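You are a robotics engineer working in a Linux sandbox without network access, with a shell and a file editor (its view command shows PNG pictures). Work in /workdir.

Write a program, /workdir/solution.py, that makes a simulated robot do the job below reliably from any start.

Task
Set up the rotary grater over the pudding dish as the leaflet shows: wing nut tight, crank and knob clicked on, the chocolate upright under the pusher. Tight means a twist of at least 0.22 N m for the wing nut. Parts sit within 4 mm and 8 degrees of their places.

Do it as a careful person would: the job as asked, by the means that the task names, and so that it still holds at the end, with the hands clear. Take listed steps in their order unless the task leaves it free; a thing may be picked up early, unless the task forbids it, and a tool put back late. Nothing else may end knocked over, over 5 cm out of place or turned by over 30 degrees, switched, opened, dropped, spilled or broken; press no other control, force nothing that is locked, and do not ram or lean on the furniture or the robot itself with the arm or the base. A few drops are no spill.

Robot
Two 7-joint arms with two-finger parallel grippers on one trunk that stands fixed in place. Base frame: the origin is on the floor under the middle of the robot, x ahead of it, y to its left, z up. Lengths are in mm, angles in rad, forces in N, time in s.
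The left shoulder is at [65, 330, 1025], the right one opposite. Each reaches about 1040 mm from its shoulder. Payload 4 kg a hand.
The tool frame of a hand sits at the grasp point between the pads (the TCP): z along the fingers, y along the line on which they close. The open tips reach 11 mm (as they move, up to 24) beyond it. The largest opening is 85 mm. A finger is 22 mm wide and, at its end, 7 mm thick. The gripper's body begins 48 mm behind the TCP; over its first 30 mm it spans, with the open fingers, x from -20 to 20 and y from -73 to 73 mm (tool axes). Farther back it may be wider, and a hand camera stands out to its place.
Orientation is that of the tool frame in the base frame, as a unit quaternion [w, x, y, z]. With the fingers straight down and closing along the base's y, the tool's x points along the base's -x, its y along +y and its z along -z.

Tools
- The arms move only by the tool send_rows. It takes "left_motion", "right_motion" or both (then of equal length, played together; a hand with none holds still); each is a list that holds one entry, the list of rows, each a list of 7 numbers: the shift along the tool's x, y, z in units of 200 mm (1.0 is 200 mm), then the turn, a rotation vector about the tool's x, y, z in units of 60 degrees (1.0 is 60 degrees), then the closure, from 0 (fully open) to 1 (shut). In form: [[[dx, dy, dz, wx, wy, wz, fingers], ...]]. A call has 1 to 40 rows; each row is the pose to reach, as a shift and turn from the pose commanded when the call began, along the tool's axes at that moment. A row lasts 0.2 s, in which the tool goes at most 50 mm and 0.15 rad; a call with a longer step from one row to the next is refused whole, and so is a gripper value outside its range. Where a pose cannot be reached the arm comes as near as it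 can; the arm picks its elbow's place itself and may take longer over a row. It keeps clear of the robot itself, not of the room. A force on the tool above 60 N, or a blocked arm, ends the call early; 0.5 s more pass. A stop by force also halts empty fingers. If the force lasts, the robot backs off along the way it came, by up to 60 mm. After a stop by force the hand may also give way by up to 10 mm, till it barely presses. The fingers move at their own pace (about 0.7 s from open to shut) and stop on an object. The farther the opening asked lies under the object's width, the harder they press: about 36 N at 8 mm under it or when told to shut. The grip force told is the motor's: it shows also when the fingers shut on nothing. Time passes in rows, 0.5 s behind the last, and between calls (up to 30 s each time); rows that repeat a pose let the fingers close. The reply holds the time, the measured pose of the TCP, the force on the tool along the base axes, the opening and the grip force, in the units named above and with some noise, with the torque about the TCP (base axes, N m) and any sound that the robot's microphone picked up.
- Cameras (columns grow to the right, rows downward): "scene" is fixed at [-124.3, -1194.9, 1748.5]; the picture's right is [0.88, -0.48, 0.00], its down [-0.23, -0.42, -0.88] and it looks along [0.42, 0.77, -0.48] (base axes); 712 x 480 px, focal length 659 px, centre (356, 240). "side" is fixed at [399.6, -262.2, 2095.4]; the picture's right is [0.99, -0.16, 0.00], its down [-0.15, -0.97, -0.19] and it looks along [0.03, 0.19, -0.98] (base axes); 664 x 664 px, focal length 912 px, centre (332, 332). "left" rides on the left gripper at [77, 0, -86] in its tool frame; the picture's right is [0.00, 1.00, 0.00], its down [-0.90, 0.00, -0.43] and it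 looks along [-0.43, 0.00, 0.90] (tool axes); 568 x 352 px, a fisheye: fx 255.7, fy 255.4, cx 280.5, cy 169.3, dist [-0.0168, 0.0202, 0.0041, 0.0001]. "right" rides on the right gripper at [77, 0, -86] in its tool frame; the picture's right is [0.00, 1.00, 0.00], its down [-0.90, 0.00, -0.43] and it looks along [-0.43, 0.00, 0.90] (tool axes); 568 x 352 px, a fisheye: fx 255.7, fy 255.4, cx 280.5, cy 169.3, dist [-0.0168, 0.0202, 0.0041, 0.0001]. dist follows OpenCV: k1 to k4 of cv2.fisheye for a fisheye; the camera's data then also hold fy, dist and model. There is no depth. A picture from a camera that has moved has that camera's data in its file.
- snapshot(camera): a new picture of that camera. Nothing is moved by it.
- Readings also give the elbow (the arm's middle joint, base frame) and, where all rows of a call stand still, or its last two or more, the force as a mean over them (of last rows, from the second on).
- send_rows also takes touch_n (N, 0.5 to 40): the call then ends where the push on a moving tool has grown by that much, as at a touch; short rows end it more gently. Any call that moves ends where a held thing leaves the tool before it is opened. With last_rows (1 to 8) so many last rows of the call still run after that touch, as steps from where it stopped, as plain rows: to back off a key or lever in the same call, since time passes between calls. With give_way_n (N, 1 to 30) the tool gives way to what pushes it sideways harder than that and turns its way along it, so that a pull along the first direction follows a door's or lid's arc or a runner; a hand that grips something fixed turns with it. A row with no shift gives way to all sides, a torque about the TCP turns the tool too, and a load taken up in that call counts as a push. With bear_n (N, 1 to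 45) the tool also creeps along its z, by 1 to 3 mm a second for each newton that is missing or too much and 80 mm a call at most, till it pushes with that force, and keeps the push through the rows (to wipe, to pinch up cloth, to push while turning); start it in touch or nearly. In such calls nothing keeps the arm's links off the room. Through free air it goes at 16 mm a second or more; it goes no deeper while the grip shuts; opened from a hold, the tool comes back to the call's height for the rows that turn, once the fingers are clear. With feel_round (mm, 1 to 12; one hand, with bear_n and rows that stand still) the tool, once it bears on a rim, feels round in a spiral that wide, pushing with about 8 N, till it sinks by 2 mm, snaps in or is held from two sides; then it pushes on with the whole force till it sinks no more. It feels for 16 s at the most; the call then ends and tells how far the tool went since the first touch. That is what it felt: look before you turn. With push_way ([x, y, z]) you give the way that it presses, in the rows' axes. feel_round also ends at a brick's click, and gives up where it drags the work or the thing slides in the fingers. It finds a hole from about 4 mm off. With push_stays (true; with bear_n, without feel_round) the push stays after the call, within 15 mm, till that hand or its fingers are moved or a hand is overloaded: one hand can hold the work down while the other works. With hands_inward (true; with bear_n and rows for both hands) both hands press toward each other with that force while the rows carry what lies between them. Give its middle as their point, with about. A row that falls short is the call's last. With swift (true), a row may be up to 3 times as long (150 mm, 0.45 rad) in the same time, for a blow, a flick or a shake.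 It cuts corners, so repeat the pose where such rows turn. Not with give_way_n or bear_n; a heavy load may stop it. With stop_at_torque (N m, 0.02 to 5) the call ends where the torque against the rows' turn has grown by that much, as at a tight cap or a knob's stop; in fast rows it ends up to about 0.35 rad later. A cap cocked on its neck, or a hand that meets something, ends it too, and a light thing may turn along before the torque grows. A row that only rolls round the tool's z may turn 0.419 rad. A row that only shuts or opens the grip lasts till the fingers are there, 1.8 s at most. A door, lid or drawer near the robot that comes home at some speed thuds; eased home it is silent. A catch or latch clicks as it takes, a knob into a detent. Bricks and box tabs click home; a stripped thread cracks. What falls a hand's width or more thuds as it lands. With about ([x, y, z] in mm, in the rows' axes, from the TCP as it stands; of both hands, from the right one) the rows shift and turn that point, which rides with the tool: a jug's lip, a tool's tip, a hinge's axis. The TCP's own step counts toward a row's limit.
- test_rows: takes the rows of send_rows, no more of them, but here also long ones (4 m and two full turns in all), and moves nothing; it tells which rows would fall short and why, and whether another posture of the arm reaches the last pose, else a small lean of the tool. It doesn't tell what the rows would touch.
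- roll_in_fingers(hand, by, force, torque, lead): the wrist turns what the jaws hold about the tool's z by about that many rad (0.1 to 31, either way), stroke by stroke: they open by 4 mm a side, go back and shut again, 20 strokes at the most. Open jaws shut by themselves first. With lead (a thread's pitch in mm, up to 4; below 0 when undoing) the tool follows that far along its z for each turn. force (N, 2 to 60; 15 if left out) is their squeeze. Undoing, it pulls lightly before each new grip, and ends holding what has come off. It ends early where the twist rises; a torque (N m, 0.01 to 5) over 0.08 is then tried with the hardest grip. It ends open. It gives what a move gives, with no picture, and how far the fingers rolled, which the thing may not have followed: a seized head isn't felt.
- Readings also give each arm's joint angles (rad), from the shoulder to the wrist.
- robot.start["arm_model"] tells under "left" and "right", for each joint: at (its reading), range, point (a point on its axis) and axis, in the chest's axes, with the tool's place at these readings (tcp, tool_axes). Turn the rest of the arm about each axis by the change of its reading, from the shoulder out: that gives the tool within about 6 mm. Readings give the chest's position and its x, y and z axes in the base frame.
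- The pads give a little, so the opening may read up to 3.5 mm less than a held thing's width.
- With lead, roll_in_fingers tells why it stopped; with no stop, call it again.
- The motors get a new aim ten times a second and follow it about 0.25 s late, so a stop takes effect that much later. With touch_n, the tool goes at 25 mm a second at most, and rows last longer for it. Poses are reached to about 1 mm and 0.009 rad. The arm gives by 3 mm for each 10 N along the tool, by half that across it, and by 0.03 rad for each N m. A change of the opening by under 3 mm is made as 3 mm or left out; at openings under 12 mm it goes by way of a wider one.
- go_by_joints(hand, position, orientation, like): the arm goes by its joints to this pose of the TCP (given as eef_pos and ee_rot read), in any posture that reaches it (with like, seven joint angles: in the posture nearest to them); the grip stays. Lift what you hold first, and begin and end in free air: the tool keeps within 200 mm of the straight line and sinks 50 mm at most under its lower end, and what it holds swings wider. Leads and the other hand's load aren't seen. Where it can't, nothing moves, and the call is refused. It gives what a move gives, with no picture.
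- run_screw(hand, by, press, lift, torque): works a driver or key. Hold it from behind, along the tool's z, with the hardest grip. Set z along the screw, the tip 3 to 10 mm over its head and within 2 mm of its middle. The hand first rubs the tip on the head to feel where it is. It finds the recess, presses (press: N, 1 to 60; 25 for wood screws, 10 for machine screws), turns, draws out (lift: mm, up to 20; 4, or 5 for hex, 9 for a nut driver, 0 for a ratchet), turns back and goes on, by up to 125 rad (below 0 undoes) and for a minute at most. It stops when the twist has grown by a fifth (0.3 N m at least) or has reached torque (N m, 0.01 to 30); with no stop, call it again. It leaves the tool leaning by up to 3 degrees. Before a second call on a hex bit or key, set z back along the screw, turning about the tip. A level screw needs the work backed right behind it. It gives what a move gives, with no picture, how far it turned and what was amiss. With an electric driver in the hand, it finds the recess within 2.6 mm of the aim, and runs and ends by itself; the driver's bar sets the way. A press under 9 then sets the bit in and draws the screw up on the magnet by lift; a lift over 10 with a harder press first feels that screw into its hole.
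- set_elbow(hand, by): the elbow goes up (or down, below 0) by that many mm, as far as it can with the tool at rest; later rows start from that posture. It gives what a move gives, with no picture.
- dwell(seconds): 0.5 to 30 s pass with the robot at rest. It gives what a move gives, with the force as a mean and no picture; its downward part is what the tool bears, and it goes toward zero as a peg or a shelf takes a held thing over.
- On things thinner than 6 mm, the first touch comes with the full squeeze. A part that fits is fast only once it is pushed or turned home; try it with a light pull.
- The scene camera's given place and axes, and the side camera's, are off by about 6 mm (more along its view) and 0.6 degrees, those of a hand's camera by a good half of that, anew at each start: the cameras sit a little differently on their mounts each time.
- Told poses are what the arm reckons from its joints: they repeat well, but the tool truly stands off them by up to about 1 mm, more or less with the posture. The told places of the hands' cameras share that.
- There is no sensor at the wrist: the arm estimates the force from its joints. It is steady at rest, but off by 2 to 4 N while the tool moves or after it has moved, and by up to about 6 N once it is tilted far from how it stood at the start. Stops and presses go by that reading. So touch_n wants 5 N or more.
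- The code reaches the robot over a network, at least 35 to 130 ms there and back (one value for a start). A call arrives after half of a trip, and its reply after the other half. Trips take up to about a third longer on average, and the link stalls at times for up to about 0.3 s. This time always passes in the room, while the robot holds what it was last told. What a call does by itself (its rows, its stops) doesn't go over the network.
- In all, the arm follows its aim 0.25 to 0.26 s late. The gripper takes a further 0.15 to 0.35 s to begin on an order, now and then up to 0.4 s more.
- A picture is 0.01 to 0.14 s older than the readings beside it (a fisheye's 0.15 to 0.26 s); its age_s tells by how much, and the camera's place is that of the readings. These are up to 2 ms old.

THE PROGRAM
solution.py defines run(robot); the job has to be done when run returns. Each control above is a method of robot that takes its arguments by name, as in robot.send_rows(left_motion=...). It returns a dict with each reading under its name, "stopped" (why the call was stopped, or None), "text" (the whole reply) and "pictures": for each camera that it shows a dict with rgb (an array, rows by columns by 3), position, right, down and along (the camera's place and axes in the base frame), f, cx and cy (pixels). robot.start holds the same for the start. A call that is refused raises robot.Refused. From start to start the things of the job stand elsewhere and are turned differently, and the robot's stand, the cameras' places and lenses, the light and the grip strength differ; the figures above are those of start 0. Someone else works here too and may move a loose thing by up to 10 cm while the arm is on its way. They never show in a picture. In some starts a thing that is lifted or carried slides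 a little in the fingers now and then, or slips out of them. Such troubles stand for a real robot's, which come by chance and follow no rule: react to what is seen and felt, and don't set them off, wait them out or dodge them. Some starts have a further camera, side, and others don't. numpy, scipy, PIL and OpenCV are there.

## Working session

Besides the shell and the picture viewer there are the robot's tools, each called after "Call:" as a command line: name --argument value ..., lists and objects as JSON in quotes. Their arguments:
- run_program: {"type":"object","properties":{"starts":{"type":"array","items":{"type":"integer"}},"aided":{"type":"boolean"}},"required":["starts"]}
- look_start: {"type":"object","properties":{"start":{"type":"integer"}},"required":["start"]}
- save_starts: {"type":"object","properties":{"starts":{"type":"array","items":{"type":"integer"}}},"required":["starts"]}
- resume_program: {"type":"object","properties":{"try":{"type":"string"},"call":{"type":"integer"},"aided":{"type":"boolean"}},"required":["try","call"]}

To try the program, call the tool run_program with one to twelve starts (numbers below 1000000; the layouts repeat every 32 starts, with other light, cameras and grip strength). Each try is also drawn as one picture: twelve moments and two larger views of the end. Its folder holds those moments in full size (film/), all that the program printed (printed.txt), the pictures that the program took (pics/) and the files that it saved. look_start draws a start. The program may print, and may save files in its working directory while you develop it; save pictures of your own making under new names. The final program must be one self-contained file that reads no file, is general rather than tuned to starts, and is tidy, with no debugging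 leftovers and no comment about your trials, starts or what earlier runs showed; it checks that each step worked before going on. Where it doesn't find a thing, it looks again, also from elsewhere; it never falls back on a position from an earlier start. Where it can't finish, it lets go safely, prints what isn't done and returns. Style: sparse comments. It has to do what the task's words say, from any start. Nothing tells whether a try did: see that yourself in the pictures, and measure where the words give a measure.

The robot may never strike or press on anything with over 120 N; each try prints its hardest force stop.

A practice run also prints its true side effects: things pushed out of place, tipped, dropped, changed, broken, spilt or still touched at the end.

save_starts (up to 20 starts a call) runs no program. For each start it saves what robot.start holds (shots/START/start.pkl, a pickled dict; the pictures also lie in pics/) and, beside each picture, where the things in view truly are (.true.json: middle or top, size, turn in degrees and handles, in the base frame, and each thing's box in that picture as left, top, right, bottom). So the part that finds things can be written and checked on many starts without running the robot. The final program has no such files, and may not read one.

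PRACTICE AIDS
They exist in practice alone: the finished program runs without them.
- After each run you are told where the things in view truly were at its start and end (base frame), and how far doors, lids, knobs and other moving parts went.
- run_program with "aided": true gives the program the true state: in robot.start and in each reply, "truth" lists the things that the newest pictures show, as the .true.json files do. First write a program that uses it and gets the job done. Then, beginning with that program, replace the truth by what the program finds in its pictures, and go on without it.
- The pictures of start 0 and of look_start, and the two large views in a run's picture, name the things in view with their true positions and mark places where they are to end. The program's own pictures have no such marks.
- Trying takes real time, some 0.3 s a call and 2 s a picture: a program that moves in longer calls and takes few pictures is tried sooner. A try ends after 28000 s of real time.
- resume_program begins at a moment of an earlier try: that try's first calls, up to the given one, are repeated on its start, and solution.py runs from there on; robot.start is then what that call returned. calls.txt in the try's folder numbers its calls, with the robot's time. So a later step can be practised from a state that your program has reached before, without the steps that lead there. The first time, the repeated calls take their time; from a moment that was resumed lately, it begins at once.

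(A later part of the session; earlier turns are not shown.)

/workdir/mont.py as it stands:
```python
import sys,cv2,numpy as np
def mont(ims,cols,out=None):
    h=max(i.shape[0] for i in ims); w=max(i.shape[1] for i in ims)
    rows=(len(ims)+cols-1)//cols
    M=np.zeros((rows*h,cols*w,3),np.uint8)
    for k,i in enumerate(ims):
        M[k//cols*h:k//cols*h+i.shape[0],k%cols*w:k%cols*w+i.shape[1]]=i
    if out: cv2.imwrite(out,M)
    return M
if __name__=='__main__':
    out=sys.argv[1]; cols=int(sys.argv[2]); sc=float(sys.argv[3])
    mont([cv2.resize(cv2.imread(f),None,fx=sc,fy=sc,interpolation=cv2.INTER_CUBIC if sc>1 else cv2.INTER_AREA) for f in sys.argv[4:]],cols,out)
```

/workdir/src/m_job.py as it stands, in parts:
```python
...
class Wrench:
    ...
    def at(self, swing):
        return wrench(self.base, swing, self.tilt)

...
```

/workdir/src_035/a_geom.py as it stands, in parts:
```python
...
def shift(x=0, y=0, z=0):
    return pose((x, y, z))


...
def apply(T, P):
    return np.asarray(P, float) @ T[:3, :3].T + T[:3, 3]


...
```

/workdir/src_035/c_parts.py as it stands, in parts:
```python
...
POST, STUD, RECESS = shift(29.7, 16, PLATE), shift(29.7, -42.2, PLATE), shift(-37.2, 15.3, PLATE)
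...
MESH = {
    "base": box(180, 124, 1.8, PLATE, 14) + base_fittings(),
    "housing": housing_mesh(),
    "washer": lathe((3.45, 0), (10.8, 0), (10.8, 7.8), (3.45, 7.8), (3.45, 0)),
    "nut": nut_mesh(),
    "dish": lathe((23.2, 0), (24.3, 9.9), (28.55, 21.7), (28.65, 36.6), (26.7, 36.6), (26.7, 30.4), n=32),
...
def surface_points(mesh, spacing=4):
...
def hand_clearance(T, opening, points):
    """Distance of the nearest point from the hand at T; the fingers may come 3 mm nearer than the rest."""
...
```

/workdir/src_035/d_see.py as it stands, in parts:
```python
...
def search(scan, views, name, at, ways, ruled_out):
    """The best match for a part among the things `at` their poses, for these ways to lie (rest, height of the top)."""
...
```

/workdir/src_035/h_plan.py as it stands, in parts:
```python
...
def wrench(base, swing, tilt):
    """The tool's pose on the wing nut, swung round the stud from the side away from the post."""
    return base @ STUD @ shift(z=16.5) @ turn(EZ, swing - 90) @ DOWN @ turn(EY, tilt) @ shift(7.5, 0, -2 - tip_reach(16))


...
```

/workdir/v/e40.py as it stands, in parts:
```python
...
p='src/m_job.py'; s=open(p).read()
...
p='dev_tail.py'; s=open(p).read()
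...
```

```bash
cd /workdir && cat > v/nt.py <<'EOF'
import glob,re,sys,numpy as np
for f in sorted(glob.glob(f'runs/0{sys.argv[1]}_start*/trace.txt')):
    P=[]; st=[]; base=None
    for l in open(f):
        m=re.search(r'locate_assembly.*yaw (\S+)',l)
        if m and not P: base=float(m[1])
        m=re.search(r'send (.) \[(.*?)\] F \[(.*?)\] Mz (\S+) sw (\S+) (\S+) nut \[\((\S+), (\S+)\)\] op (\S+)',l)
        if m: P.append((m[1],float(m[4]),int(m[5]),int(m[6]),float(m[7]),float(m[8]),float(m[9])))
        m=re.search(r'strain (\S+)',l)
        if m: st.append((len(P)-1,float(m[1])))
    y=np.array([p[4] for p in P]); d=-((np.diff(y)+135+45)%360-180); tot=np.r_[0,np.cumsum(d)]
    print(f[5:16],P[0][0],'rel0 %.0f z0 %.0f total %.0f'%((y[0]-base)%360,P[0][5],tot[-1]),'n',len(st))
    out=[]; last=None
    for i,s in st:
        if tot[i]>tot[-1]-150:
            k=round(tot[i]-tot[-1])
            out.append(f'{k}{"T" if P[i-1][6]>25 else "h"}{s:.2f}')
    print('     ',' '.join(out if len(out)<14 else out[:7]+['...']+out[-6:]))
EOF
./py v/nt.py 36
cat > v/cl.py <<'EOF'
from dev import *
base=shift(z=900); at={'housing':base@POST}
P=surface_points(MESH['housing'],1.5); P=apply(at['housing'],P); P=P[P[:,2]>900+18+8]
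B=apply(base,surface_points(MESH['base'],2)); B=B[B[:,2]<918.5]
for tilt in (35,40,45,50,55,60):
    for op in (16,26,40,46):
        print(tilt,op,[f'{s}:{hand_clearance(wrench(base,s,tilt),op,P):.0f}' for s in (-78,-74,-70,-66,-62,-58,58,62,66,70,74,78)], 'base',round(hand_clearance(wrench(base,60,tilt),op,B)))
EOF
./py v/cl.py
```

```text
036_start24 r rel0 86 z0 948 total 2218 n 87
      -26h0.36 -26T-0.02 -26T0.10 -26T-0.04 -25T-0.01 -25T-0.03 -25T-0.05 ... -3T0.25 -2T0.04 -1T0.14 -1T0.20 0T0.55 0T0.48
036_start25 r rel0 284 z0 948 total 2216 n 33
      -65T0.08 -7h0.59 -6h0.30 -5T0.18 -5T0.42 -5T0.02 -4T0.41 ... -2T0.31 -2T0.17 -1T0.03 -1T0.04 0T0.49 0T0.44
036_start27 r rel0 89 z0 948 total 2227 n 119
      -91T0.01 -32h0.33 -32T0.02 -32T-0.04 -32T0.04 -32T-0.06 -31T-0.09 ... -4T0.39 -3T0.25 -3T0.21 -2T0.23 -1T0.24 0T0.39
036_start30 r rel0 77 z0 948 total 2229 n 51
      -46h0.20 -41T-0.12 -40T0.28 -39T0.05 -38T0.19 -38T0.27 -37T0.06 ... -20T0.20 -19T0.27 -18T0.05 -10T0.15 -3T0.64 0T0.58
036_start31 r rel0 106 z0 948 total 2235 n 101
      -84T0.05 -24h0.65 -23h0.18 -23T0.22 -23T0.03 -23T0.09 -23T0.11 ... -2T-0.12 -1T-0.07 -1T0.61 -1T0.16 -1T0.75 0T0.68
036_start32 r rel0 286 z0 948 total 2211 n 22
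      -1h0.46 0h0.64
036_start35 r rel0 101 z0 948 total 2208 n 20
      -1h0.50 0h0.44
036_start37 r rel0 76 z0 948 total 2237 n 26
      -115T0.07 -55h0.10 -46T0.23 -43T0.05 -40T0.11 -33T0.13 -22T0.26 -9T0.52 0T0.73
036_start43 r rel0 220 z0 948 total 2233 n 24
      -86h0.03 -62T0.08 -1h0.66 0h0.49
036_start52 r rel0 284 z0 948 total 2220 n 119
      -11h0.38 -11T-0.29 -11T-0.29 -11T-0.09 -11T-0.01 -11T-0.02 -11T-0.04 ... -1T-0.12 -1T0.32 -1T0.24 -1T0.02 -1T0.36 -1T-0.05
036_start60 r rel0 254 z0 948 total 2227 n 44
      -106T0.00 -46h0.13 -42T0.24 -41T0.15 -40T0.19 -39T0.05 -38T0.08 ... -13T0.35 -11T0.68 -10T0.29 -6T0.31 -2T0.67 0T0.58
036_start61 r rel0 91 z0 948 total 2221 n 65
      -85T0.07 -24h0.17 -24T-0.05 -24T0.02 -23T-0.04 -23T0.15 -22T0.04 ... -4T0.22 -3T0.23 -2T0.22 -2T0.33 -1T0.80 0T0.44Traceback (most recent call last):
  File "/workdir/v/cl.py", line 1, in <module>
    from dev import *
  File "/workdir/dev.py", line 2, in <module>
    for f in sorted(glob.glob('/workdir/src/[a-z]_*.py')): exec(compile(open(f).read(),f,'exec'))
                                                           ~~~~^^^^^^^^^^^^^^^^^^^^^^^^^^^^^^^^^^
  File "/workdir/src/a_geom.py", line 8, in <module>
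    from scipy import ndimage
  File "<frozen importlib._bootstrap>", line 1420, in _handle_fromlist
    return _importlib.import_module(f'scipy.{name}')
           ~~~~~~~~~~~~~~~~~~~~~~~~^^^^^^^^^^^^^^^^^
    return _bootstrap._gcd_import(name[level:], package, level)
           ~~~~~~~~~~~~~~~~~~~~~~^^^^^^^^^^^^^^^^^^^^^^^^^^^^^^
    from ._support_alternative_backends import *
    from scipy._lib._array_api import (
        is_cupy, is_jax, scipy_namespace_for, SCIPY_ARRAY_API
    )
    from scipy._lib.array_api_compat import (
    ...<11 lines>...
    )
    from numpy import *  # noqa: F403  # pyright: ignore[reportWildcardImportFromLibrary]
    ^^^^^^^^^^^^^^^^^^^
  File "<frozen importlib._bootstrap>", line 1418, in _handle_fromlist
  File "<frozen importlib._bootstrap>", line 1420, in _handle_fromlist
    import numpy.testing as testing
    from ._private import extbuild
    import pathlib
    from ._local import *
    import ntpath
  File "<frozen importlib._bootstrap>", line 1360, in _find_and_load
  File "<frozen importlib._bootstrap>", line 1331, in _find_and_load_unlocked
  File "<frozen importlib._bootstrap>", line 935, in _load_unlocked
  File "<frozen importlib._bootstrap>", line 1176, in exec_module
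  File "<frozen ntpath>", line 172, in <module>
  File "/workdir/v/nt.py", line 2, in <module>
    for f in sorted(glob.glob(f'runs/0{sys.argv[1]}_start*/trace.txt')):
                                       ~~~~~~~~^^^
IndexError: list index out of range
```

```bash
cd /workdir && mv v/nt.py v/nutstat.py; rm -rf v/__pycache__; ./py v/cl.py; cat src/h_plan.py
```

```text
35 16 ['-78:-5', '-74:-5', '-70:-5', '-66:-5', '-62:-5', '-58:2', '58:-5', '62:-5', '66:-5', '70:-5', '74:-5', '78:-5'] base 15
35 26 ['-78:-5', '-74:-5', '-70:-5', '-66:-5', '-62:-5', '-58:2', '58:-5', '62:-5', '66:-5', '70:-5', '74:-5', '78:-5'] base 15
35 40 ['-78:-5', '-74:-5', '-70:-5', '-66:-5', '-62:0', '-58:3', '58:-5', '62:-5', '66:-5', '70:-5', '74:-5', '78:-5'] base 15
35 46 ['-78:-5', '-74:-5', '-70:-5', '-66:-5', '-62:0', '-58:3', '58:-5', '62:-5', '66:-5', '70:-5', '74:-5', '78:-5'] base 15
40 16 ['-78:-5', '-74:-5', '-70:-5', '-66:2', '-62:5', '-58:7', '58:3', '62:0', '66:-5', '70:-5', '74:-5', '78:-5'] base 15
40 26 ['-78:-5', '-74:-5', '-70:-5', '-66:2', '-62:5', '-58:8', '58:4', '62:1', '66:-5', '70:-5', '74:-5', '78:-5'] base 15
40 40 ['-78:-5', '-74:-5', '-70:-5', '-66:2', '-62:5', '-58:8', '58:4', '62:1', '66:-5', '70:-5', '74:-5', '78:-5'] base 15
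40 46 ['-78:-5', '-74:-5', '-70:-5', '-66:2', '-62:5', '-58:8', '58:4', '62:1', '66:-5', '70:-5', '74:-5', '78:-5'] base 15
45 16 ['-78:-5', '-74:1', '-70:4', '-66:7', '-62:10', '-58:13', '58:9', '62:6', '66:3', '70:-5', '74:-5', '78:-5'] base 15
45 26 ['-78:-5', '-74:2', '-70:5', '-66:7', '-62:10', '-58:12', '58:9', '62:6', '66:3', '70:0', '74:-5', '78:-5'] base 15
45 40 ['-78:-5', '-74:0', '-70:3', '-66:6', '-62:9', '-58:12', '58:8', '62:5', '66:3', '70:0', '74:-5', '78:-5'] base 15
45 46 ['-78:-5', '-74:-5', '-70:3', '-66:6', '-62:9', '-58:12', '58:8', '62:5', '66:2', '70:-5', '74:-5', '78:-5'] base 15
50 16 ['-78:4', '-74:6', '-70:9', '-66:12', '-62:15', '-58:15', '58:14', '62:11', '66:8', '70:5', '74:2', '78:-5'] base 15
50 26 ['-78:4', '-74:6', '-70:9', '-66:11', '-62:13', '-58:15', '58:14', '62:11', '66:8', '70:5', '74:2', '78:-5'] base 15
50 40 ['-78:1', '-74:4', '-70:7', '-66:10', '-62:13', '-58:15', '58:12', '62:9', '66:6', '70:4', '74:1', '78:-5'] base 15
50 46 ['-78:1', '-74:4', '-70:7', '-66:10', '-62:13', '-58:15', '58:12', '62:9', '66:6', '70:3', '74:1', '78:-5'] base 15
55 16 ['-78:9', '-74:12', '-70:14', '-66:15', '-62:15', '-58:15', '58:15', '62:15', '66:13', '70:10', '74:7', '78:4'] base 15
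55 26 ['-78:7', '-74:10', '-70:12', '-66:14', '-62:15', '-58:15', '58:15', '62:15', '66:12', '70:10', '74:7', '78:4'] base 15
55 40 ['-78:5', '-74:8', '-70:11', '-66:14', '-62:15', '-58:15', '58:15', '62:13', '66:10', '70:7', '74:5', '78:3'] base 15
55 46 ['-78:5', '-74:8', '-70:11', '-66:14', '-62:15', '-58:15', '58:15', '62:14', '66:10', '70:7', '74:4', '78:2'] base 15
60 16 ['-78:13', '-74:15', '-70:15', '-66:15', '-62:15', '-58:15', '58:15', '62:15', '66:15', '70:15', '74:12', '78:9'] base 15
60 26 ['-78:11', '-74:13', '-70:15', '-66:15', '-62:15', '-58:15', '58:15', '62:15', '66:15', '70:13', '74:11', '78:9'] base 15
60 40 ['-78:9', '-74:12', '-70:15', '-66:15', '-62:15', '-58:15', '58:15', '62:15', '66:14', '70:11', '74:9', '78:6'] base 15
60 46 ['-78:9', '-74:12', '-70:15', '-66:15', '-62:15', '-58:15', '58:15', '62:15', '66:15', '70:12', '74:8', '78:6'] base 15


# ---------------------------------------------------------------- ways to take a part and bring it to its place

def across(heading, height):
    return shift(z=height) @ turn(EZ, heading + 90) @ DOWN


def endwise(height):
    return shift(z=height) @ turn(EX, 90)


# the tool's pose in the part, the width there, how far the pads may reach beyond, cost
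PINCHES = {
    "housing": [(across(90, 122), 35.2, 9, 0), (across(0, 124), 40.4, 5, 10), (across(90, 89.5), 56.4, 15, 20),
                (across(90, 42), 32.2, 15, 20), (across(0, 42), 32.4, 15, 20)],
    "washer": [(across(0, 5.5), 21.6, 4.2, 0)],
    "nut": [(across(90, 6), 16, 4.7, 0), (across(0, 13), 34, 9, 12)],
    "dish": [(across(0, 29), 57.3, 10, 0)],
    "drum": [(across(0, 90), 52.4, 11, 0)],
    "crank": [(across(90, 11), 24.8, 9.5, 0)] + [(across(a, 13.5), 24.8, 5, 5) for a in (0, 30, 60, 120, 150)],
    "knob": [(across(0, 26), 24.5, 8, 0), (endwise(17.5), 34.7, 15, 15)],
    "hopper": [(across(90, 29), 42.1, 12, 0), (across(0, 29), 47.1, 12, 0)],
    "chocolate": [(across(0, 25), 22.4, 5, 0)],
    "pusher": [(across(90, 29), 26.2, 6, 0), (across(0, 29), 31.1, 6, 0)],
}
PLAY = 12

# in the leaflet's order: what a part sits on, its pose there, how far before that it starts its way in,
# and how far short of it the part may stop when it has gone in
Seat = namedtuple("Seat", "parent pose lead slack")
SEATS = {
    "housing": Seat("base", POST, 48, 5),
    "washer": Seat("base", STUD @ shift(z=6.6), 30, 8),
    "nut": Seat("base", STUD @ shift(z=20.6), 18, 2.5),
    "dish": Seat("base", RECESS @ shift(z=-9.5), 27, 4),
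    "drum": Seat("housing", AXLE @ shift(z=49.5) @ DOWN, 88, 4),
    "crank": Seat("housing", AXLE @ shift(z=34.5), 28, 7),
    "knob": Seat("crank", shift(PIN, 0, 7.5), 35, 7),
    "hopper": Seat("housing", shift(z=119), 24, 4),
    "chocolate": Seat("housing", shift(z=140), 30, 5),
    "pusher": Seat("housing", shift(z=142.5), 29, 5),
}
CLICKED = ("crank", "knob")

Goal = namedtuple("Goal", "pose out cost")
Plan = namedtuple("Plan", "cost arm name width held pick goal poses postures")


def earlier(name):
    return list(SEATS)[:list(SEATS).index(name)]


def later(name):
    return list(SEATS)[list(SEATS).index(name) + 1:]


def seat_of(name, at, loose):
    parent = SEATS[name].parent
    return (seat_of(parent, at, loose) if parent in loose else at[parent]) @ SEATS[name].pose


def seat_goals(name, at, loose):
    T = seat_of(name, at, loose)
    cost = -30 if name == "chocolate" else 0  # the fingers always come close to the hopper's rim
    return [Goal(T @ S, T[:3, 2] * SEATS[name].lead, cost) for S in (spins(24) if name == "nut" else SPINS[name])]


def pinch(frame, tilt, width, room):
    """The tool's pose in a part's frame; a tilt above 0 brings the hand's camera over the part."""
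    down = vec(-np.sin(np.radians(tilt)), 0, np.cos(np.radians(tilt)))
    tip = tip_reach(width)
    middle, corner = vec(0, 0, tip - 9), vec(-11 * np.clip(tilt / 20, -1, 1), 0, tip)
    reach = 11 * abs(down[0]) + 9 * max(down[2], 0)
    spot = middle
    if abs(tilt) < 80 and reach > room:
        spot = middle + (corner - middle) * min(1, (reach - room) / ((corner - middle) @ down))
    return frame @ turn(EY, tilt) @ pose(-spot)


def lean(T):
    return angle(T[:3, 2], -EZ)


def awkward(T, free):
    """Cost of a tool pose with so much room round the hand: leaning, with the camera low, or in a tight spot."""
    return 0.06 * lean(T) + 8 * max(0, -T[2, 0]) + 60 / max(free - 3, 0.5) - 5


def upward(T):
    return [moved(T, h * EZ) for h in (0, 20, 40, 60)]


def way_in(T, out):
    return [T, T @ shift(z=-30), moved(T, out / 2)] + upward(moved(T, out))[:3]


class Planner:
    """Plans for one part among the things `at` their poses; `holder` is the arm that has it already."""

    def __init__(self, cell, name, at, holder=None, mounted=()):
        self.cell, self.name, self.start, self.holder = cell, name, at[name], holder
        self.others = cloud({k: T for k, T in at.items() if k != name})
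        self.loose = cKDTree(cloud({k: T for k, T in at.items() if k != name and k in cell.loose and k not in mounted}))
        self.bare = {arm: cell.space(arm, self.others, hand_balls(50), alone=True) for arm in cell.arms}
        self.known = {}

    def room_for(self, poses, opening):
        if not any(arm.chain.within_reach(poses[0]) for arm in self.cell.arms):
            return 0
        corners = np.array([apply(T, hand_corners(opening)[2:]) for T in poses])
        free = min(room_gap(self.cell.walls, corners).min() - 4, corners[..., 2].min() - COUNTER + 1)
        for T in poses:
            if free > 4:
                free = min(free, hand_clearance(T, opening, self.others))
        return free

    def picks(self, G, width):
        """(cost, tool pose, the part in the tool's frame) for the pinch G on each like side of the part."""
        own = apply(self.start, CLOUD[self.name])
        for S in ALIKE[self.name]:
            T = self.start @ S @ G
            if T[2, 2] > -0.3 or abs(T[2, 1]) > 0.72:
                continue
            tips = np.r_[hand_corners(width)[:2], hand_corners(width + PLAY)[:2]]
            back = max(0, COUNTER + 1.2 - apply(T, tips)[..., 2].min()) / -T[2, 2]
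            T = T @ shift(z=-back)
            free = self.room_for(upward(T), width + PLAY) if back < 7 else 0
            if free > 4 and min(hand_clearance(A, width + PLAY, own) for A in upward(T)[:2]) > 3:
                yield awkward(T, free) + back + 10 * T[2, 1] ** 2, T, inv(G @ shift(z=-round(back, 1)))

    def places(self, held, width, goals):
        for goal in goals:
            T = goal.pose @ inv(held)
            free = self.room_for(way_in(T, goal.out), width + PLAY - 3) if T[2, 2] < -0.03 else 0
            if free > 4:
                yield awkward(T, free) + goal.cost, goal

    def open_to_part(self, goal):
        swept = [apply(moved(goal.pose, s * goal.out), CLOUD[self.name]) for s in (0, 0.5, 1)]
        return self.loose.query(np.concatenate(swept), distance_upper_bound=7)[0].min() > 6

    def grips(self):
        """(cost, width, tool pose, the part in the tool's frame) for all ways to take the part."""
        if self.holder:
            return [(0, round(self.holder.opening), self.holder.T, self.holder.held)]
        return [(cost + c, width, T, held)
                for frame, width, room, cost in PINCHES[self.name]
                for flip in ((0, 180) if len(SPINS[self.name]) == 1 else (0,))
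                for tilt in range(-170, 171, 10)
                for c, T, held in self.picks(pinch(frame @ turn(EZ, flip), tilt, width, room), width)]

    def options(self, goals):
        goals, places, found = [goal for goal in goals if self.open_to_part(goal)], {}, []
        for cost, width, T, held in self.grips() if goals else ():
            key = (held.round(1) + 0).tobytes()
            if key not in places:
                places[key] = list(self.places(held, width, goals))
            for c, goal in places[key]:
                turned = 3 - np.trace((T @ held)[:3, :3].T @ goal.pose[:3, :3])
                found.append((cost + c + turned, width, T, held, goal))
        return sorted(found, key=lambda option: option[0])

    def carry(self, space, pick, held, goal, long_way):
        """Tool poses that lift the part, take it low across the counter and bring it before its place."""
        first, last = moved(pick @ held, 40 * EZ), moved(goal.pose, goal.out)
        spin, way = rotvec(last @ inv(first)), last[:3, 3] - first[:3, 3]
        if long_way:
            spin = spin - 2 * np.pi * unit(spin)
        lifts, found = np.arange(0, 221, 20), []
        spare = max(0, 8 - (room_gap(space.room, apply(first @ inv(held), space.hand[:, :3])) - space.hand[:, 3]).min())
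        for bend in (0, 70, -70, 140, -140):
            n = int(max(np.hypot(np.linalg.norm(way), 2.3 * bend) / 70, np.linalg.norm(spin) / 0.45)) + 1
            s = np.linspace(0, 1, 3 * n + 1)[:, None]
            track = first[:3, 3] + s * way + 4 * s * (1 - s) * bend * unit(np.cross(EZ, way))
            if bend and not self.cell.over_counter(track[1:-1], 20).all():
                continue
            line = np.array([pose(p, rot(t * spin) @ first[:3, :3]) @ inv(held) for p, t in zip(track, s)])
            grid = np.array([shift(z=h) for h in lifts]) @ line[:, None]
            free = (space.hand_room(grid, spare) > 7) & space.chain.within_reach(grid)
            stretches = [free[max(k - 3, 0):k + 4].all(0) for k in range(0, len(line), 3)]
            if all(stretch.any() for stretch in stretches):
                poses = [column[stretch.argmax()] for column, stretch in zip(grid[::3], stretches)]
                found.append((np.mean([(T @ held)[2, 3] for T in poses]) + 0.15 * abs(bend), poses + [line[-1]]))
                if found[-1][0] < track[:, 2].mean() + 35:
                    break
        return min(found, key=lambda f: f[0])[1] if found else None

    def stage(self, arm, T):
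        key = arm.side, T.round(1).tobytes()
            self.known[key] = self.bare[arm].postures(T, 14)

    def best(self, goals, also=None, effort=120):
        """The easiest plan that brings the part to one of the goals, or None."""
        best, tries = None, 0
        for cost, width, pick, held, goal in self.options(goals):
            if tries > effort or best and (cost > best.cost or tries > 10):
                break
            for arm in [self.holder] if self.holder else self.cell.arms:
                ends = [(arm.q[None], np.zeros(1)) if self.holder else self.stage(arm, pick)]
                if len(ends[0][0]):
                    ends.append(self.stage(arm, goal.pose @ inv(held)))
                if not len(ends[-1][0]) or best and cost + sum(c.min() for _, c in ends) > best.cost:
                    continue
                tries += 1
                space = self.cell.space(arm, self.others, hand_balls(width, apply(held, CLOUD[self.name])), alone=True)
                for long_way in (False, True) if gap(pick @ held, goal.pose)[1] > 100 else (False,):
                    poses = self.carry(space, pick, held, goal, long_way)
                    if poses is None:
                        continue
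                    stages = [space.postures(T, 14) for T in poses[:-1]] + [self.stage(arm, poses[-1])]
                    postures, strain = space.thread([ends[0], *stages, ends[1]], arm.q)
                    plan = Plan(cost + strain + 12 * self.cell.setbacks[self.name, arm], arm, self.name, width, held, pick, goal, poses, postures)
                    if plan.cost < (best.cost if best else np.inf) and (also is None or also(plan)):
                        best = plan
        return best


def in_the_way(plan, at):
    """The things, nearest first, that the plan's hand or part comes close to."""
    poses = upward(plan.pick) + way_in(plan.goal.pose @ inv(plan.held), plan.goal.out)
    swept = cKDTree(np.concatenate([apply(T @ plan.held, CLOUD[plan.name]) for T in poses[4:]]))
    free = {}
    for name, T in at.items():
        P = apply(T, CLOUD[name])
        free[name] = min(swept.query(P)[0].min() - 2, *(hand_clearance(A, plan.width + PLAY, P) for A in poses))
    return sorted((name for name in free if free[name] < 8), key=free.get)


def disc(middle, radius):
    return np.concatenate([np.c_[middle[:2] + circle(r), np.full(24, COUNTER)] for r in np.linspace(10, radius, 5)])


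def swept(plan):
    """Points of the hand and the part where they pass low over the counter."""
    poses = upward(plan.pick) + way_in(plan.goal.pose @ inv(plan.held), plan.goal.out)
    P = np.concatenate([apply(T, np.r_[hand_corners(plan.width + PLAY).reshape(-1, 3), apply(plan.held, CLOUD[plan.name])]) for T in poses])
    return P[P[:, 2] < COUNTER + 75]


def wrench(base, swing, tilt):
    """The tool's pose on the wing nut, swung round the stud from the side away from the post."""
    return base @ STUD @ shift(z=16.5) @ turn(EZ, swing - 90) @ DOWN @ turn(EY, tilt) @ shift(7.5, 0, -2 - tip_reach(16))


def backing(drum):
    """(cost, tool pose) in which two fingers, 36 mm apart, rest against the end of the drum's collar."""
    along = heading(-drum[:3, 2])
    for roll, tilt, flip in product((0, 20, -20, 40, -40), (0, 20, 40), (0, 180)):
        R = turn(EZ, along + 180) @ turn(EX, roll) @ DOWN @ turn(EY, tilt) @ turn(EZ, flip)
        T = pose(apply(drum, (0, 0, 96))) @ R @ shift(z=(3 if tilt else 12) - tip_reach(36))
        depth = apply(inv(drum) @ T, hand_corners(36)[:2])[..., 2].min() - 96
        yield abs(roll) / 8 + tilt / 8, moved(T, -depth * drum[:3, 2])
```

```bash
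cd /workdir && cat src/i_cell.py src/f_room.py | grep -v '^$'
```

```text
# ---------------------------------------------------------------- getting about
PARKED = {side: pose((150, 300 * s, 1150)) @ turn(EZ, 90 * s) @ DOWN for side, s in (("left", 1), ("right", -1))}
def aimed(spot, yaw, down, distance):
    """Tool pose whose camera looks at the spot along this heading, so many degrees below the level."""
    R = (turn(EZ, yaw + 180) @ DOWN @ turn(EY, 115.5 - down))[:3, :3]
    return pose(spot - R @ (vec(77, 0, -86) + distance * vec(-0.43, 0, 0.9)), R)
class Cell:
    """The robot, the furniture, and where the parts were last seen."""
    def __init__(self, robot):
        self.robot, self.reply = robot, robot.start
        self.right, self.left = self.arms = [Arm(self, side) for side in ("right", "left")]
        self.at, self.loose = {}, set(SEATS)
        self.corner = self.room = None
        self.snapped, self.busy, self.setbacks = False, None, Counter()
    def call(self, name, **given):
        self.reply = getattr(self.robot, name)(**given)
        self.snapped |= "snap" in self.reply["text"].partition("heard")[2]
        for arm in self.arms:
            if arm.holds:
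                self.at[arm.holds] = arm.T @ arm.held
        return self.reply
    @property
    def walls(self):
        return {name: planes for name, planes in self.room.items() if name != "counter"}
    def other(self, arm):
        return self.left if arm is self.right else self.right
    def over_counter(self, P, margin=0):
        P = P[..., :2] - self.corner
        return ((P > vec(-48, 0) + margin) & (P < vec(302, 525) - margin)).all(-1)
    def on_counter(self, x, y, z=0):
        return vec(*(self.corner + (x, y)), COUNTER + z)
    def obstacles(self):
        if not self.at:
            return np.array([self.on_counter(x, y, 130) for x in range(-40, 300, 15) for y in range(0, 525, 15)])
        return cloud({name: T for name, T in self.at.items() if name not in (self.right.holds, self.left.holds)})
    def space(self, arm, points=None, hand=None, alone=False):
        other = self.other(arm)
        balls = line_of_balls(other.chain.shoulder - 280 * EZ, other.chain.shoulder, 70, 6)
        if not alone:
            C, r = arm_balls(other.chain, other.q, hand_balls(other.opening))
            balls = np.r_[np.c_[C[0], r], balls]
        if hand is None:
            hand = hand_balls(arm.opening, apply(arm.held, CLOUD[arm.holds]) if arm.holds else None)
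        return Space(arm.chain, hand, self.room, balls, self.obstacles() if points is None else points)
    def travel(self, arm, T, posture=None):
        """Round all obstacles to the tool pose T."""
        space = self.space(arm)
        if posture is None:
            Q, cost = space.postures(T, 14)
            if not len(Q):
                raise Trouble(f"the {arm.side} arm can't reach its goal")
            posture = Q[(cost + 2 * np.linalg.norm(Q - arm.q, axis=1)).argmin()]
        space.room = self.room | {"counter": self.room["counter"] - vec(0, 0, 0, 40) * self.room["counter"][:, 2:3]}
        path = space.route(arm.q, posture)
        if path is None:
            raise Trouble(f"the {arm.side} arm finds no free way")
        stops = [q for a, b in zip(path, path[1:]) for q in np.linspace(a, b, int(np.abs(b - a)[:6].max() / 0.8) + 2)[1:]]
        for q in stops[:-1]:
            arm.hop(q)
        arm.hop(posture, T)
    def parked(self, arm):
        return gap(arm.T, PARKED[arm.side])[0] < 10
    def park(self, arm):
        if not self.parked(arm):
            self.travel(arm, PARKED[arm.side])
    def withdraw(self, arm):
        """Out from among the things, by the straight ways that leave hand and arm most room."""
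        points, space = self.obstacles(), self.space(arm)
        for _ in range(4):
            T = arm.T
            if space.hand_room(T) > 14 and T[2, 3] > COUNTER + 65 and space.link_room(T, arm.q) > 8:
                return
            def room(way):
                poses = [moved(T, d * way) for d in (4, 10, 20, 35)]
                close = sum(min(hand_clearance(A, round(arm.opening), points), 9) for A in poses)
                links = space.link_room(poses[-1], arm.q)
                return 2 * close + space.hand_room(poses[-1]) / 2 + 5 * way[2] + min(links, 25) / 2 + 6 * min(links - 10, 0)
            back, ahead = -T[:3, 2], unit(T[:3, 2] * vec(1, 1, 0))
            ways = [unit(way) for way in (back, EZ, back + EZ, back + T[:3, 0], back - T[:3, 0], EZ + ahead / 2, EZ - EY / 2)]
            arm.move(moved(T, 35 * max(ways, key=room)), step=10, touch_n=15)
    def viewpoint(self, arm, spot, yaw, down, distance):
        """(cost, tool pose, posture) from which the arm sees the spot about as asked, with nothing in between."""
        space, options = self.space(arm), [(np.inf, None, None)]
        for turned, steeper, farther in product(range(-180, 180, 30), (0, -20, 20), (0, 50)):
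            T = aimed(spot, yaw + turned, down + steeper, distance + farther)
            sight = spot + np.arange(45, 140, 10)[:, None] * unit((T @ EYE)[:3, 3] - spot)
            cost = abs(turned) / 8 + abs(steeper) / 4 + farther / 10
            cost += 30 * (distance < 200 and space.things.query(sight)[0].min() < 15)
            if cost < min(o[0] for o in options) and space.hand_room(T) > 15:
                Q, effort = space.postures(T)
                effort = cost + effort + np.linalg.norm(Q - arm.q, axis=1)
                options += [(c, T, q) for c, q in zip(effort, Q)]
        return min(options, key=lambda o: o[0])
    def look_at(self, arm, spot, yaw, down, distance):
        """A list with the picture, or an empty one if there is no place to take it from."""
        _, T, posture = self.viewpoint(arm, spot, yaw, down, distance)
        if T is None:
            return []
        self.travel(arm, T, posture)
        return [arm.look()]
    def survey(self, arm, stops):
        self.park(self.other(arm))
        arm.open_to(85)
        return [view for x, y, yaw in stops for view in self.look_at(arm, self.on_counter(x, y), yaw, 85, 290)]
    def look_closely(self, spot, yaw=0, down=70):
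        """As look_at, from near, with the arm that gets there more easily."""
        arm = min(self.arms, key=lambda a: self.viewpoint(a, spot, yaw, down, 170)[0] + 10 * self.parked(a))
        self.park(self.other(arm))
        arm.open_to(85)
        return self.look_at(arm, spot, yaw, down, 170)
# ---------------------------------------------------------------- the room, and ways through it
def region(*planes):
    """Convex solid: the points p with n.p <= n.q for each (n, q)."""
    return np.array([[*unit(vec(*n)), -unit(vec(*n)) @ vec(*q)] for n, q in planes])
def kitchen(corner):
    """The fixed furniture, laid out from the hob's front left corner."""
    def at(x, y, z=0):
        return corner[0] + x, corner[1] + y, COUNTER + z
    def block(x, y0, y1, z):
        return region(((-1, 0, 0), at(x, 0)), ((0, -1, 0), at(0, y0)), ((0, 1, 0), at(0, y1)), ((0, 0, 1), at(0, 0, z)))
    return {
        "counter": block(-95, -2000, 2000, 0),
        "fridge": block(-118, 537, 2000, 2000),
        "fridge handle": block(-185, 1060, 1140, 2000),
        "hob": block(0, -2000, -35, 58),
        "pot": block(0, -2000, -255, 165),
        "back wall": block(530, -2000, 2000, 2000),
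        "leaflet": region(((-0.82, 0, 0.57), at(302, 0)), ((0, 0, 1), at(0, 0, 285)), ((0, -1, 0), at(0, 30))),
        "hood": region(((-0.79, 0, -0.61), at(422, 0, 440)), ((0, 1, 0), at(0, 70)), ((0, 0, -1), at(0, 0, 440))),
    }
def room_gap(room, P):
    """Distance of the points P from the furniture."""
    free = np.inf
    for planes in room.values():
        out = P @ planes[:, :3].T + planes[:, 3]
        free = np.minimum(free, np.linalg.norm(np.maximum(out, 0), axis=-1) + np.minimum(out.max(-1), 0))
    return free
def line_of_balls(a, b, radius, n):
    return np.c_[np.linspace(a, b, n), np.full(n, radius)]
TRUNK = np.r_[line_of_balls(vec(-70, 0, 750), vec(-70, 0, 1450), 35, 17), [[-15, 0, 1540, 105]]]
def hand_balls(opening, load=None):
    """Balls (x, y, z, radius) in the tool frame that cover the hand, and the points it carries."""
    y, tip = opening / 2, tip_reach(opening)
    balls = [(0, 0, z, 43) for z in (-265, -225, -185, -150, -115)] + [(81, 0, -98, 25), (-42, 0, -102, 23)]
    for s in (-1, 1):
        balls += [(62, 26 * s, -151, 24), (0, s * (y + 3), tip - 9, 13), (0, s * (y + 3), tip - 28, 13),
                  (0, s * (y + 16), tip - 47, 19), (0, s * (44 + 0.13 * opening), -64 - 0.1 * opening, 25)]
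    if load is not None:
        cells = np.unique(np.round(load / 14), axis=0) * 14
        balls += [(*c, 10) for c in cells]
    return np.array(balls, float)
def arm_balls(chain, Q, hand):
    """Centres (per posture) and radii of the balls that cover an arm."""
    elbow, wrist, T = chain.forward(Q)
    upper = [chain.shoulder + s * (elbow - chain.shoulder) for s in np.linspace(0.25, 1, 6)]
    fore = [elbow + s * (wrist - elbow) for s in np.linspace(0.17, 1, 6)]
    tool = np.einsum("nij,kj->nki", T[:, :3, :3], hand[:, :3]) + T[:, None, :3, 3]
    return np.concatenate([np.stack(upper + fore, 1), tool], 1), np.r_[[52] * 5, 68, 58, 48, 46, 46, 50, 58, hand[:, 3]]
def ball_gap(C, balls):
    return (cdist(C.reshape(-1, 3), balls[:, :3]) - balls[:, 3]).min(1).reshape(C.shape[:2])
class Space:
    """What an arm must keep clear of: furniture, the robot (balls) and the things on the counter (points)."""
    def __init__(self, chain, hand, room, balls, points):
        self.chain, self.hand, self.room = chain, hand, room
        self.balls, self.things = np.r_[TRUNK, balls], cKDTree(points)
        self.column = line_of_balls(chain.shoulder - 280 * EZ, chain.shoulder, 70, 6)
    def room_round(self, Q, count=None):
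        """Free room round each ball of each posture; of the first `count` balls alone if given."""
        C, r = arm_balls(self.chain, Q, self.hand)
        C, r = C[:, :count], r[:count]
        free = np.minimum(self.things.query(C, distance_upper_bound=110)[0], ball_gap(C, self.balls) - 15)
        free[:, 10:] = np.minimum(free[:, 10:], ball_gap(C[:, 10:], self.column))
        return np.minimum(np.minimum(free, room_gap(self.room, C)) - r, 50)
    def clearance(self, Q):
        return self.room_round(Q).min(1)
    def hand_room(self, poses, spare=0):
        """Free room round the hand and its load at each of these poses; the furniture may come `spare` mm nearer."""
        C = self.hand[:, :3] @ np.swapaxes(poses[..., :3, :3], -1, -2) + poses[..., None, :3, 3]
        return (np.minimum(self.things.query(C, distance_upper_bound=55)[0], room_gap(self.room, C) + spare) - self.hand[:, 3]).min(-1)
    def postures(self, T, count=None):
        """The postures that reach T, and how awkward each is."""
        Q = self.chain.inverse(T, np.arange(-130, 131, 10))
        Q = Q[(self.chain.slack(Q) > 0.07) & (Q[:, 3] > 0.3)]
        if not len(Q):
            return Q, np.zeros(0)
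        free = self.room_round(Q, count)
        ok = (free[:, :12].min(1) > 12) & (free.min(1) > 3)
        Q, links = Q[ok], free[ok, :12].min(1)
        tight = np.c_[self.chain.slack(Q) / 0.4, (Q[:, 3] - 0.2) / 0.45, np.abs(Q[:, 5]) / 0.4, links / 50]
        return Q, 15 * (np.maximum(1 - tight, 0) ** 2).sum(1)
    def link_room(self, T, now):
        """Free room round the arm's links when the tool has gone straight to T from the posture `now`."""
        Q = self.chain.inverse(T, np.arange(-160, 161, 5))
        Q = Q[self.chain.slack(Q) > 0] if len(Q) else Q
        far = np.linalg.norm(Q - now, axis=1)
        return self.room_round(Q[far.argmin()][None], 12).min() if len(Q) and far.min() < 1 else -20
    def elbow_room(self, now, poses):
        """How far the links stay from the furniture while the tool goes through these poses in rows."""
        C, r = arm_balls(self.chain, self.chain.drift(now, poses), self.hand)
        return (room_gap(self.room, C[:, :12]) - r[:12]).min()
    def thread(self, stages, now):
        """The easiest unbroken run of postures through the stages (postures, awkwardness), and its cost."""
        total, links = stages[0][1] + 0.7 * np.linalg.norm(stages[0][0] - now, axis=1), []
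        for (before, _), (Q, cost) in zip(stages, stages[1:]):
            if not len(before) or not len(Q):
                return None, np.inf
            far = cdist(before, Q)
            options = total[:, None] + np.where(far < 1.0, 3 * far ** 2, np.inf)
            links.append(options.argmin(0))
            total = options.min(0) + cost * 3 / len(stages)
        picks = [total.argmin()]
        for link in links[::-1]:
            picks.append(link[picks[-1]])
        return [Q[k] for (Q, _), k in zip(stages, picks[::-1])], total.min()
    def open_between(self, a, b, margin):
        Q = np.linspace(a, b, int((np.abs(b - a) * vec(1, 1, 0.8, 0.8, 0.5, 0.5, 0.3)).sum() / 0.04) + 2)
        return (self.clearance(Q) >= margin(Q)).all()
    def route(self, a, b):
        """Postures from a to b with free straight ways between them, or None."""
        ends, rng = self.clearance(np.array([a, b])), np.random.default_rng(0)
        for wanted in (20, 8):
            def margin(Q):
                return np.minimum(wanted, (ends - 2.5 + 25 * cdist(Q, [a, b]) ** 2).min(1))
            path = [a, b] if self.open_between(a, b, margin) else self.explore(a, b, margin, rng)
            if path:
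                return self.shorten(path, margin, rng)
        return None
    def explore(self, a, b, margin, rng):
        trees = [([a], [-1]), ([b], [-1])]
        def grow(tree, goal, most):
            nodes, parents = tree
            k = int(np.linalg.norm(np.array(nodes) - goal, axis=1).argmin())
            for _ in range(most):
                d = goal - nodes[k]
                last = np.linalg.norm(d) < 0.4
                q = goal if last else nodes[k] + 0.4 * unit(d)
                if not self.open_between(nodes[k], q, margin):
                    break
                nodes.append(q)
                parents.append(k)
                k = len(nodes) - 1
                if last:
                    return k, True
            return k, False
        def branch(tree, k):
            return [] if k < 0 else branch(tree, tree[1][k]) + [tree[0][k]]
        for n in range(900):
            s = rng.random()
            goal = a + s * (b - a) + rng.normal(size=7) * (0.3 + min(n, 300) / 400)
            goal = np.clip(goal, self.chain.limits[:, 0] + 0.1, self.chain.limits[:, 1] - 0.1)
            i, _ = grow(trees[n % 2], goal, 2)
            j, met = grow(trees[1 - n % 2], trees[n % 2][0][i], 30)
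            if met:
                i, j = (i, j) if n % 2 == 0 else (j, i)
                return branch(trees[0], i) + branch(trees[1], j)[::-1][1:]
        return None
    def shorten(self, path, margin, rng):
        for _ in range(60):
            if len(path) < 3:
                break
            i, j = np.sort(rng.choice(len(path) - 1, 2, replace=False))
            p, q = (path[k] + rng.random() * (path[k + 1] - path[k]) for k in (i, j))
            if self.open_between(p, q, margin):
                path = path[:i + 1] + [p, q] + path[j + 1:]
        short = [0]
        while short[-1] < len(path) - 1:
            i = short[-1]
            short.append(next(j for j in range(len(path) - 1, i, -1) if j == i + 1 or self.open_between(path[i], path[j], margin)))
        return [path[k] for k in short]
```

```bash
cd /workdir && cat src/k_handle.py src/l_next.py | grep -v '^$'; cat simw.py
```

```text
# ---------------------------------------------------------------- taking, carrying and setting down
HOVER = 55
class Handler(Watch):
    def holder(self, name):
        return next((arm for arm in self.arms if arm.holds == name), None)
    def take(self, plan):
        arm, name = plan.arm, plan.name
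        self.park(self.other(arm))
        arm.open_to(plan.width + PLAY)
        self.travel(arm, plan.poses[0], plan.postures[1])
        arm.go(moved(plan.pick, HOVER * EZ))
        view, before = arm.look(), self.at[name]
        if not self.aloft(name):
            self.locate(view, name)
        self.watch(view)
        if self.missing:
            raise Trouble(f"the {' and the '.join(sorted(self.missing))} can't be seen where expected")
        alike = spins(360) if len(SPINS[name]) > 4 else SPINS[name]
        pick = min((self.at[name] @ S @ inv(before) @ plan.pick for S in alike), key=lambda T: gap(T, plan.pick)[1])
        far, turned = gap(pick, plan.pick)
        if far > 7 or turned > 12:
            raise Trouble(f"the {name} lies otherwise than thought")
        self.missing.add(name)
        arm.go(moved(pick, 35 * EZ), touch_n=12)
        arm.go(pick, step=4, touch_n=10)
        arm.open_to(0)
        if not -4.5 < arm.opening - plan.width < 3:
            raise Trouble(f"the fingers have missed the {name}")
        self.missing.discard(name)
        arm.holds, arm.held, arm.width = name, inv(arm.T) @ pick @ plan.held, arm.opening
        arm.go(moved(arm.T, 25 * EZ), step=8)
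    def fetch(self, plan):
        """Bring the part before its goal."""
        arm = self.busy = plan.arm
        if not arm.holds:
            self.take(plan)
        self.park(self.other(arm))
        for T, q in zip(plan.poses, plan.postures[1:]):
            arm.hop(q, T)
    def let_go(self, arm):
        arm.holds, width = None, arm.opening
        for wider in (3.5, PLAY - 2):
            arm.open_to(min(85, width + wider))
        self.withdraw(arm)
    def lower(self, arm):
        """Straight down until the held part stands, and leave it there."""
        name = arm.holds
        height = apply(self.at[name], CLOUD[name])[:, 2].min() - COUNTER
        if not arm.slide(-max(height - 8, 0) * EZ, step=5, touch_n=8)["stopped"]:
            arm.slide(-(min(height, 8) + 4) * EZ, step=1.5, touch_n=6)
        self.let_go(arm)
    def set_down(self, plan):
        arm, name = plan.arm, plan.name
        self.fetch(plan)
        self.locate_in_hand(arm.look(), arm)
        T = moved(plan.goal.pose @ inv(arm.held), plan.goal.out)
        if any(Planner(self, name, self.at).places(arm.held, plan.width, [plan.goal])):
            arm.go(T, step=8, touch_n=12)
        self.lower(arm)
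        self.at[name] = resting(name, self.at[name])
        self.locate(arm.look(), name)
    def free_spots(self, name, keep_clear):
        """Places on the counter, well apart, where the part can stand; the roomiest and handiest first."""
        P = plane(np.arange(0, 260, 15), np.arange(30, 480, 15), 0).reshape(-1, 3) + self.on_counter(0, 0)
        taken = np.r_[cloud({k: T for k, T in self.at.items() if k != name}), np.reshape(keep_clear, (-1, 3))]
        room = cKDTree(taken[:, :2]).query(P[:, :2])[0] - RADIUS[name]
        far = np.max([np.linalg.norm((P - arm.chain.shoulder)[:, :2], axis=1) for arm in self.arms], 0)
        worth = np.minimum(room, 40) - 0.03 * np.linalg.norm(P - centre(name, self.at[name]), axis=1) - 0.15 * np.maximum(far - 600, 0)
        spots = []
        for k in np.argsort(-worth):
            if room[k] > 6 and all(np.linalg.norm(P[k] - spot) > 70 for spot in spots):
                spots.append(P[k])
        return spots[:5]
    def lay_anew(self, name, suits, keep_clear=()):
        """A plan that lays the part elsewhere so that it suits what comes next; `suits` gives the cost of that."""
        planner, seat, options = Planner(self, name, self.at, self.holder(name)), seat_of(name, self.at, self.loose), []
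        for k, rest in list(enumerate(rests(name)))[name == "drum":1 if name == "dish" else None]:
            unusual = 0 if k == 0 and name != "knob" else 60 + centre(name, rest)[2]
            for rank, spot in enumerate(self.free_spots(name, keep_clear)):
                for S in spins(8)[:max(1, 8 // len(SPINS[name])) if abs(rest[2, 2]) > 0.99 else 8]:
                    T = pose(spot) @ S @ rest
                    options.append((unusual + 22 * rank + apart(name, T, seat)[1] / 2, T))
        best, weighed = None, 0
        for _, T in sorted(options, key=lambda option: option[0])[:80]:
            plan = planner.best([Goal(T @ A, 25 * EZ, 0) for A in ALIKE[name]], effort=20)
            if plan and (best is None or plan.cost + 10 < best.cost):
                plan, weighed = plan._replace(cost=plan.cost + suits(self.at | {name: T})), weighed + 1
                if plan.cost < (best.cost if best else np.inf):
                    best = plan
            if best and best.cost < 50 + 4 * weighed:
                break
        return best
# ---------------------------------------------------------------- deciding what to move next
EASY = 40
class Strategy(Handler):
    def __init__(self, robot):
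        super().__init__(robot)
        self.detours, self.shut, self.laid = Counter(), {}, set()
    def foreseen(self, name, at):
        """The things as they will stand when it is this part's turn."""
        return at | {part: seat_of(part, at, self.loose) for part in earlier(name) if part in self.loose}
    def seat_plan(self, name, at=None):
        """The plan that mounts the part now or, with the things `at` other poses, when its turn has come."""
        things = self.at if at is None else self.foreseen(name, at)
        planner = Planner(self, name, things, self.holder(name) if at is None else None, earlier(name))
        backed = (lambda plan: self.backing_pose(plan, things) is not None) if name in CLICKED else None
        return planner.best(seat_goals(name, things, self.loose), backed, 120 if at is None else 40)
    def seat_cost(self, name, at):
        plan = self.seat_plan(name, at)
        return plan.cost if plan else np.inf
    def backing_pose(self, plan, at):
        """Tool pose and posture in which the other hand backs the drum while the plan's hand pushes."""
        arm, other = plan.arm, self.other(plan.arm)
        points = cloud({k: T for k, T in at.items() if k not in (plan.name, "drum")})
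        space = self.space(other, points, hand_balls(36), alone=True)
        C, r = arm_balls(arm.chain, np.array(plan.postures[-2:]), hand_balls(plan.width))
        space.balls = np.r_[space.balls, np.c_[C[0], r], np.c_[C[1], r]]
        best = np.inf, None
        for cost, T in sorted(backing(at["drum"]), key=lambda option: option[0]):
            before = moved(T, 10 * at["drum"][:3, 2])
            if cost < best[0] and min(hand_clearance(A, 36, points) for A in [T] + upward(before)) > 6:
                Q, effort = space.thread([space.postures(A, 14) for A in (moved(before, 60 * EZ), T)], other.q)
                if cost + effort < best[0]:
                    best = cost + effort, (T, Q[0])
        return best[1]
    def aside(self, name, keep_clear=()):
        """A plan that lays the part out of the way, if possible so that it is easy to mount from there."""
        return self.lay_anew(name, lambda at: min(self.seat_cost(name, at), 70), keep_clear)
    def shut_in(self, name):
        """Will the parts mounted before it leave hardly a way to take this one?"""
        def ways(at):
            planner = Planner(self, name, at)
            grips = (T for cost, _, T, _ in planner.grips() if cost < 30)
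            return len(list(islice((T for T in grips if any(len(planner.stage(arm, T)[0]) for arm in self.arms)), 12)))
        if name not in self.shut or apart(name, self.shut[name][0], self.at[name])[0] > 5:
            then = ways({k: T for k, T in self.foreseen(name, self.at).items() if k not in later(name)})
            self.shut[name] = self.at[name], then < 5 and ways({k: self.at[k] for k in (name, "base")}) > 2 * then + 1
        return self.shut[name][1]
    def make_way(self, name):
        """A plan that moves a loose thing which hinders the mounting of this part."""
        others = {k: self.at[k] for k in self.loose - {name}}
        ideal = self.seat_plan(name, {k: T for k, T in self.at.items() if k not in others})
        blockers = in_the_way(ideal, others) if ideal and ideal.cost < EASY else []
        return next(filter(None, (self.aside(k, swept(ideal)) for k in blockers)), None)
    def clear_round(self, name):
        """A plan that moves the nearest loose thing away from this part or its seat."""
        spots = np.array([centre(name, self.at[name]), centre(name, seat_of(name, self.at, self.loose))])
        far = {k: np.linalg.norm((spots - centre(k, self.at[k]))[:, :2], axis=1).min() - RADIUS[k] for k in self.loose - {name}}
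        clear = np.concatenate([disc(spot, RADIUS[name] + 60) for spot in spots])
        return next(filter(None, (self.aside(k, clear) for k in sorted(far, key=far.get) if far[k] < RADIUS[name] + 55)), None)
    def next_move(self, name):
        """A plan, and whether it mounts the part or only makes way for that or for a later part."""
        holding = self.holder(name)
        for part in [] if holding else later(name):
            plan = self.detours[part] < 2 and self.shut_in(part) and self.aside(part, disc(self.at["base"][:3, 3], 125))
            if plan:
                self.detours[part] += 1
                return plan, False
        direct = self.seat_plan(name)
        if direct and (self.detours[name] > 2 or direct.cost < EASY * (2 if holding or name in self.laid else 1)):
            return direct, True
        self.detours[name] += 1
        if self.detours[name] > 8:
            raise Lost(f"there is no way to bring the {name} to its place")
        plan = (not holding and self.make_way(name)) or self.lay_anew(name, lambda at: self.seat_cost(name, at))
        if direct and (not plan or plan.name == name and plan.cost > direct.cost + 5):
            return direct, True
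        plan = plan or (self.aside(name) if holding else self.clear_round(name) or self.aside(name))
        if not plan:
            raise Lost(f"there is no way to take the {name}")
        self.laid.add(plan.name)
        return plan, False
    def set_aside(self, name, keep_clear=()):
        plan = self.aside(name, keep_clear)
        if plan is None:
            raise Lost(f"there is no place to put the {name} aside")
        self.set_down(plan)
# offline world from truth (dev)
from dev import *
import time
NAMES={'grater base':'base','grater housing':'housing','thick washer':'washer','pudding dish':'dish','grater drum':'drum','grater hopper':'hopper','chocolate chunk':'chocolate','grater pusher':'pusher','wing nut':'nut','grater crank':'crank','crank knob':'knob','drum rest':'rest'}
def true_poses(T):
    at={}
    for k,t in T.items():
        if k not in NAMES: continue
        n=NAMES[k]; c=vec(*t['centre']); yaw=t['yaw']
        P=MESH[n].tris.reshape(-1,3); mid=(P.min(0)+P.max(0))/2
        if n=='drum':
            yaw=T['drum rest']['yaw'] if 'drum rest' in T else yaw+8
            A=turn(EZ,yaw+180)@turn(EY,90)
        elif n=='knob' and t['tilt']>45: A=turn(EZ,yaw+180)@turn(EY,86)
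        else: A=turn(EZ,yaw)
        at[n]=pose(c)@A@pose(-mid)
        if n not in('drum','knob'): at[n][2,3]=900
    if 'rest' not in at and 'drum' in at: at['rest']=pose((*apply(at['drum'],(0,0,51))[:2],900))@turn(EZ,heading(at['drum'][:3,2]))
    return at
class FArm:
    def __init__(s,st,side): s.side=side; s.chain=Chain(st['arm_model'][side],vec(*st['chest position']))
class FCell:
    def __init__(s,k):
        st=start(k); s.arms=[FArm(st,'right'),FArm(st,'left')]; s.at=true_poses(truth(k)); s.room=kitchen(vec(396,-312)+stand(k))
        s.loose=set(SPINS); s.corner=vec(396,-312)+stand(k)
    def over_counter(s,P,m=0):
        P=P[...,:2]-s.corner
        return (P[...,0]>-48+m)&(P[...,0]<302-m)&(P[...,1]>m)&(P[...,1]<525-m)
    def space(s,arm,points,hand,alone=False):
        return Space(arm.chain,hand,s.room,np.zeros((0,4)),points)
def seats(B):
    H=B@POST; K=H@AXLE@shift(z=34)
    return dict(housing=H,washer=B@STUD@shift(z=6.6),nut=B@STUD@shift(z=19),dish=B@RECESS@shift(z=-3),drum=H@AXLE@shift(z=49.5)@DOWN,crank=K,knob=K@shift(52,0,7.5),hopper=H@shift(z=118),chocolate=H@shift(z=140),pusher=H@shift(z=142.7))
LEAD=dict(housing=50,washer=32,nut=22,dish=25,drum=90,crank=30,knob=36,hopper=25,chocolate=30,pusher=30)
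def goals(n,G): return [Goal(G@A,G[:3,2]*LEAD[n],0) for A in (spins(24) if n=='nut' else SPINS[n])]
def show(p):
    E=p.goal.pose@inv(p.held)
    return f'{p.name} {p.arm.side[0]} c{p.cost:.0f} w{p.width:.0f} lean {lean(p.pick):.0f}/{lean(E):.0f}{"u" if E[2,0]<-0.2 else ""}'
if __name__=='__main__':
  for k in map(int,sys.argv[1:]):
    c=FCell(k); out=[]; t=time.time()
    for n,G in seats(c.at['base']).items():
        p=Planner(c,n,c.at).best(goals(n,G))
        if p is None:
            p=Planner(c,n,{k:T for k,T in c.at.items() if k==n or k not in c.loose}).best(goals(n,G))
            out.append(f'**{n} NONE**' if p is None else f'**{n} blocked by {in_the_way(p,{k:c.at[k] for k in c.loose if k!=n})}**')
        elif p.cost>30: out.append(show(p))
        else: out.append(n[:3]+p.arm.side[0].upper())
        c.at[n]=G; c.loose.discard(n)
    print('==',k,stand(k),round(heading(c.at['base'][:3,0])),f'{time.time()-t:.0f}s',' | '.join(out),flush=True)
```

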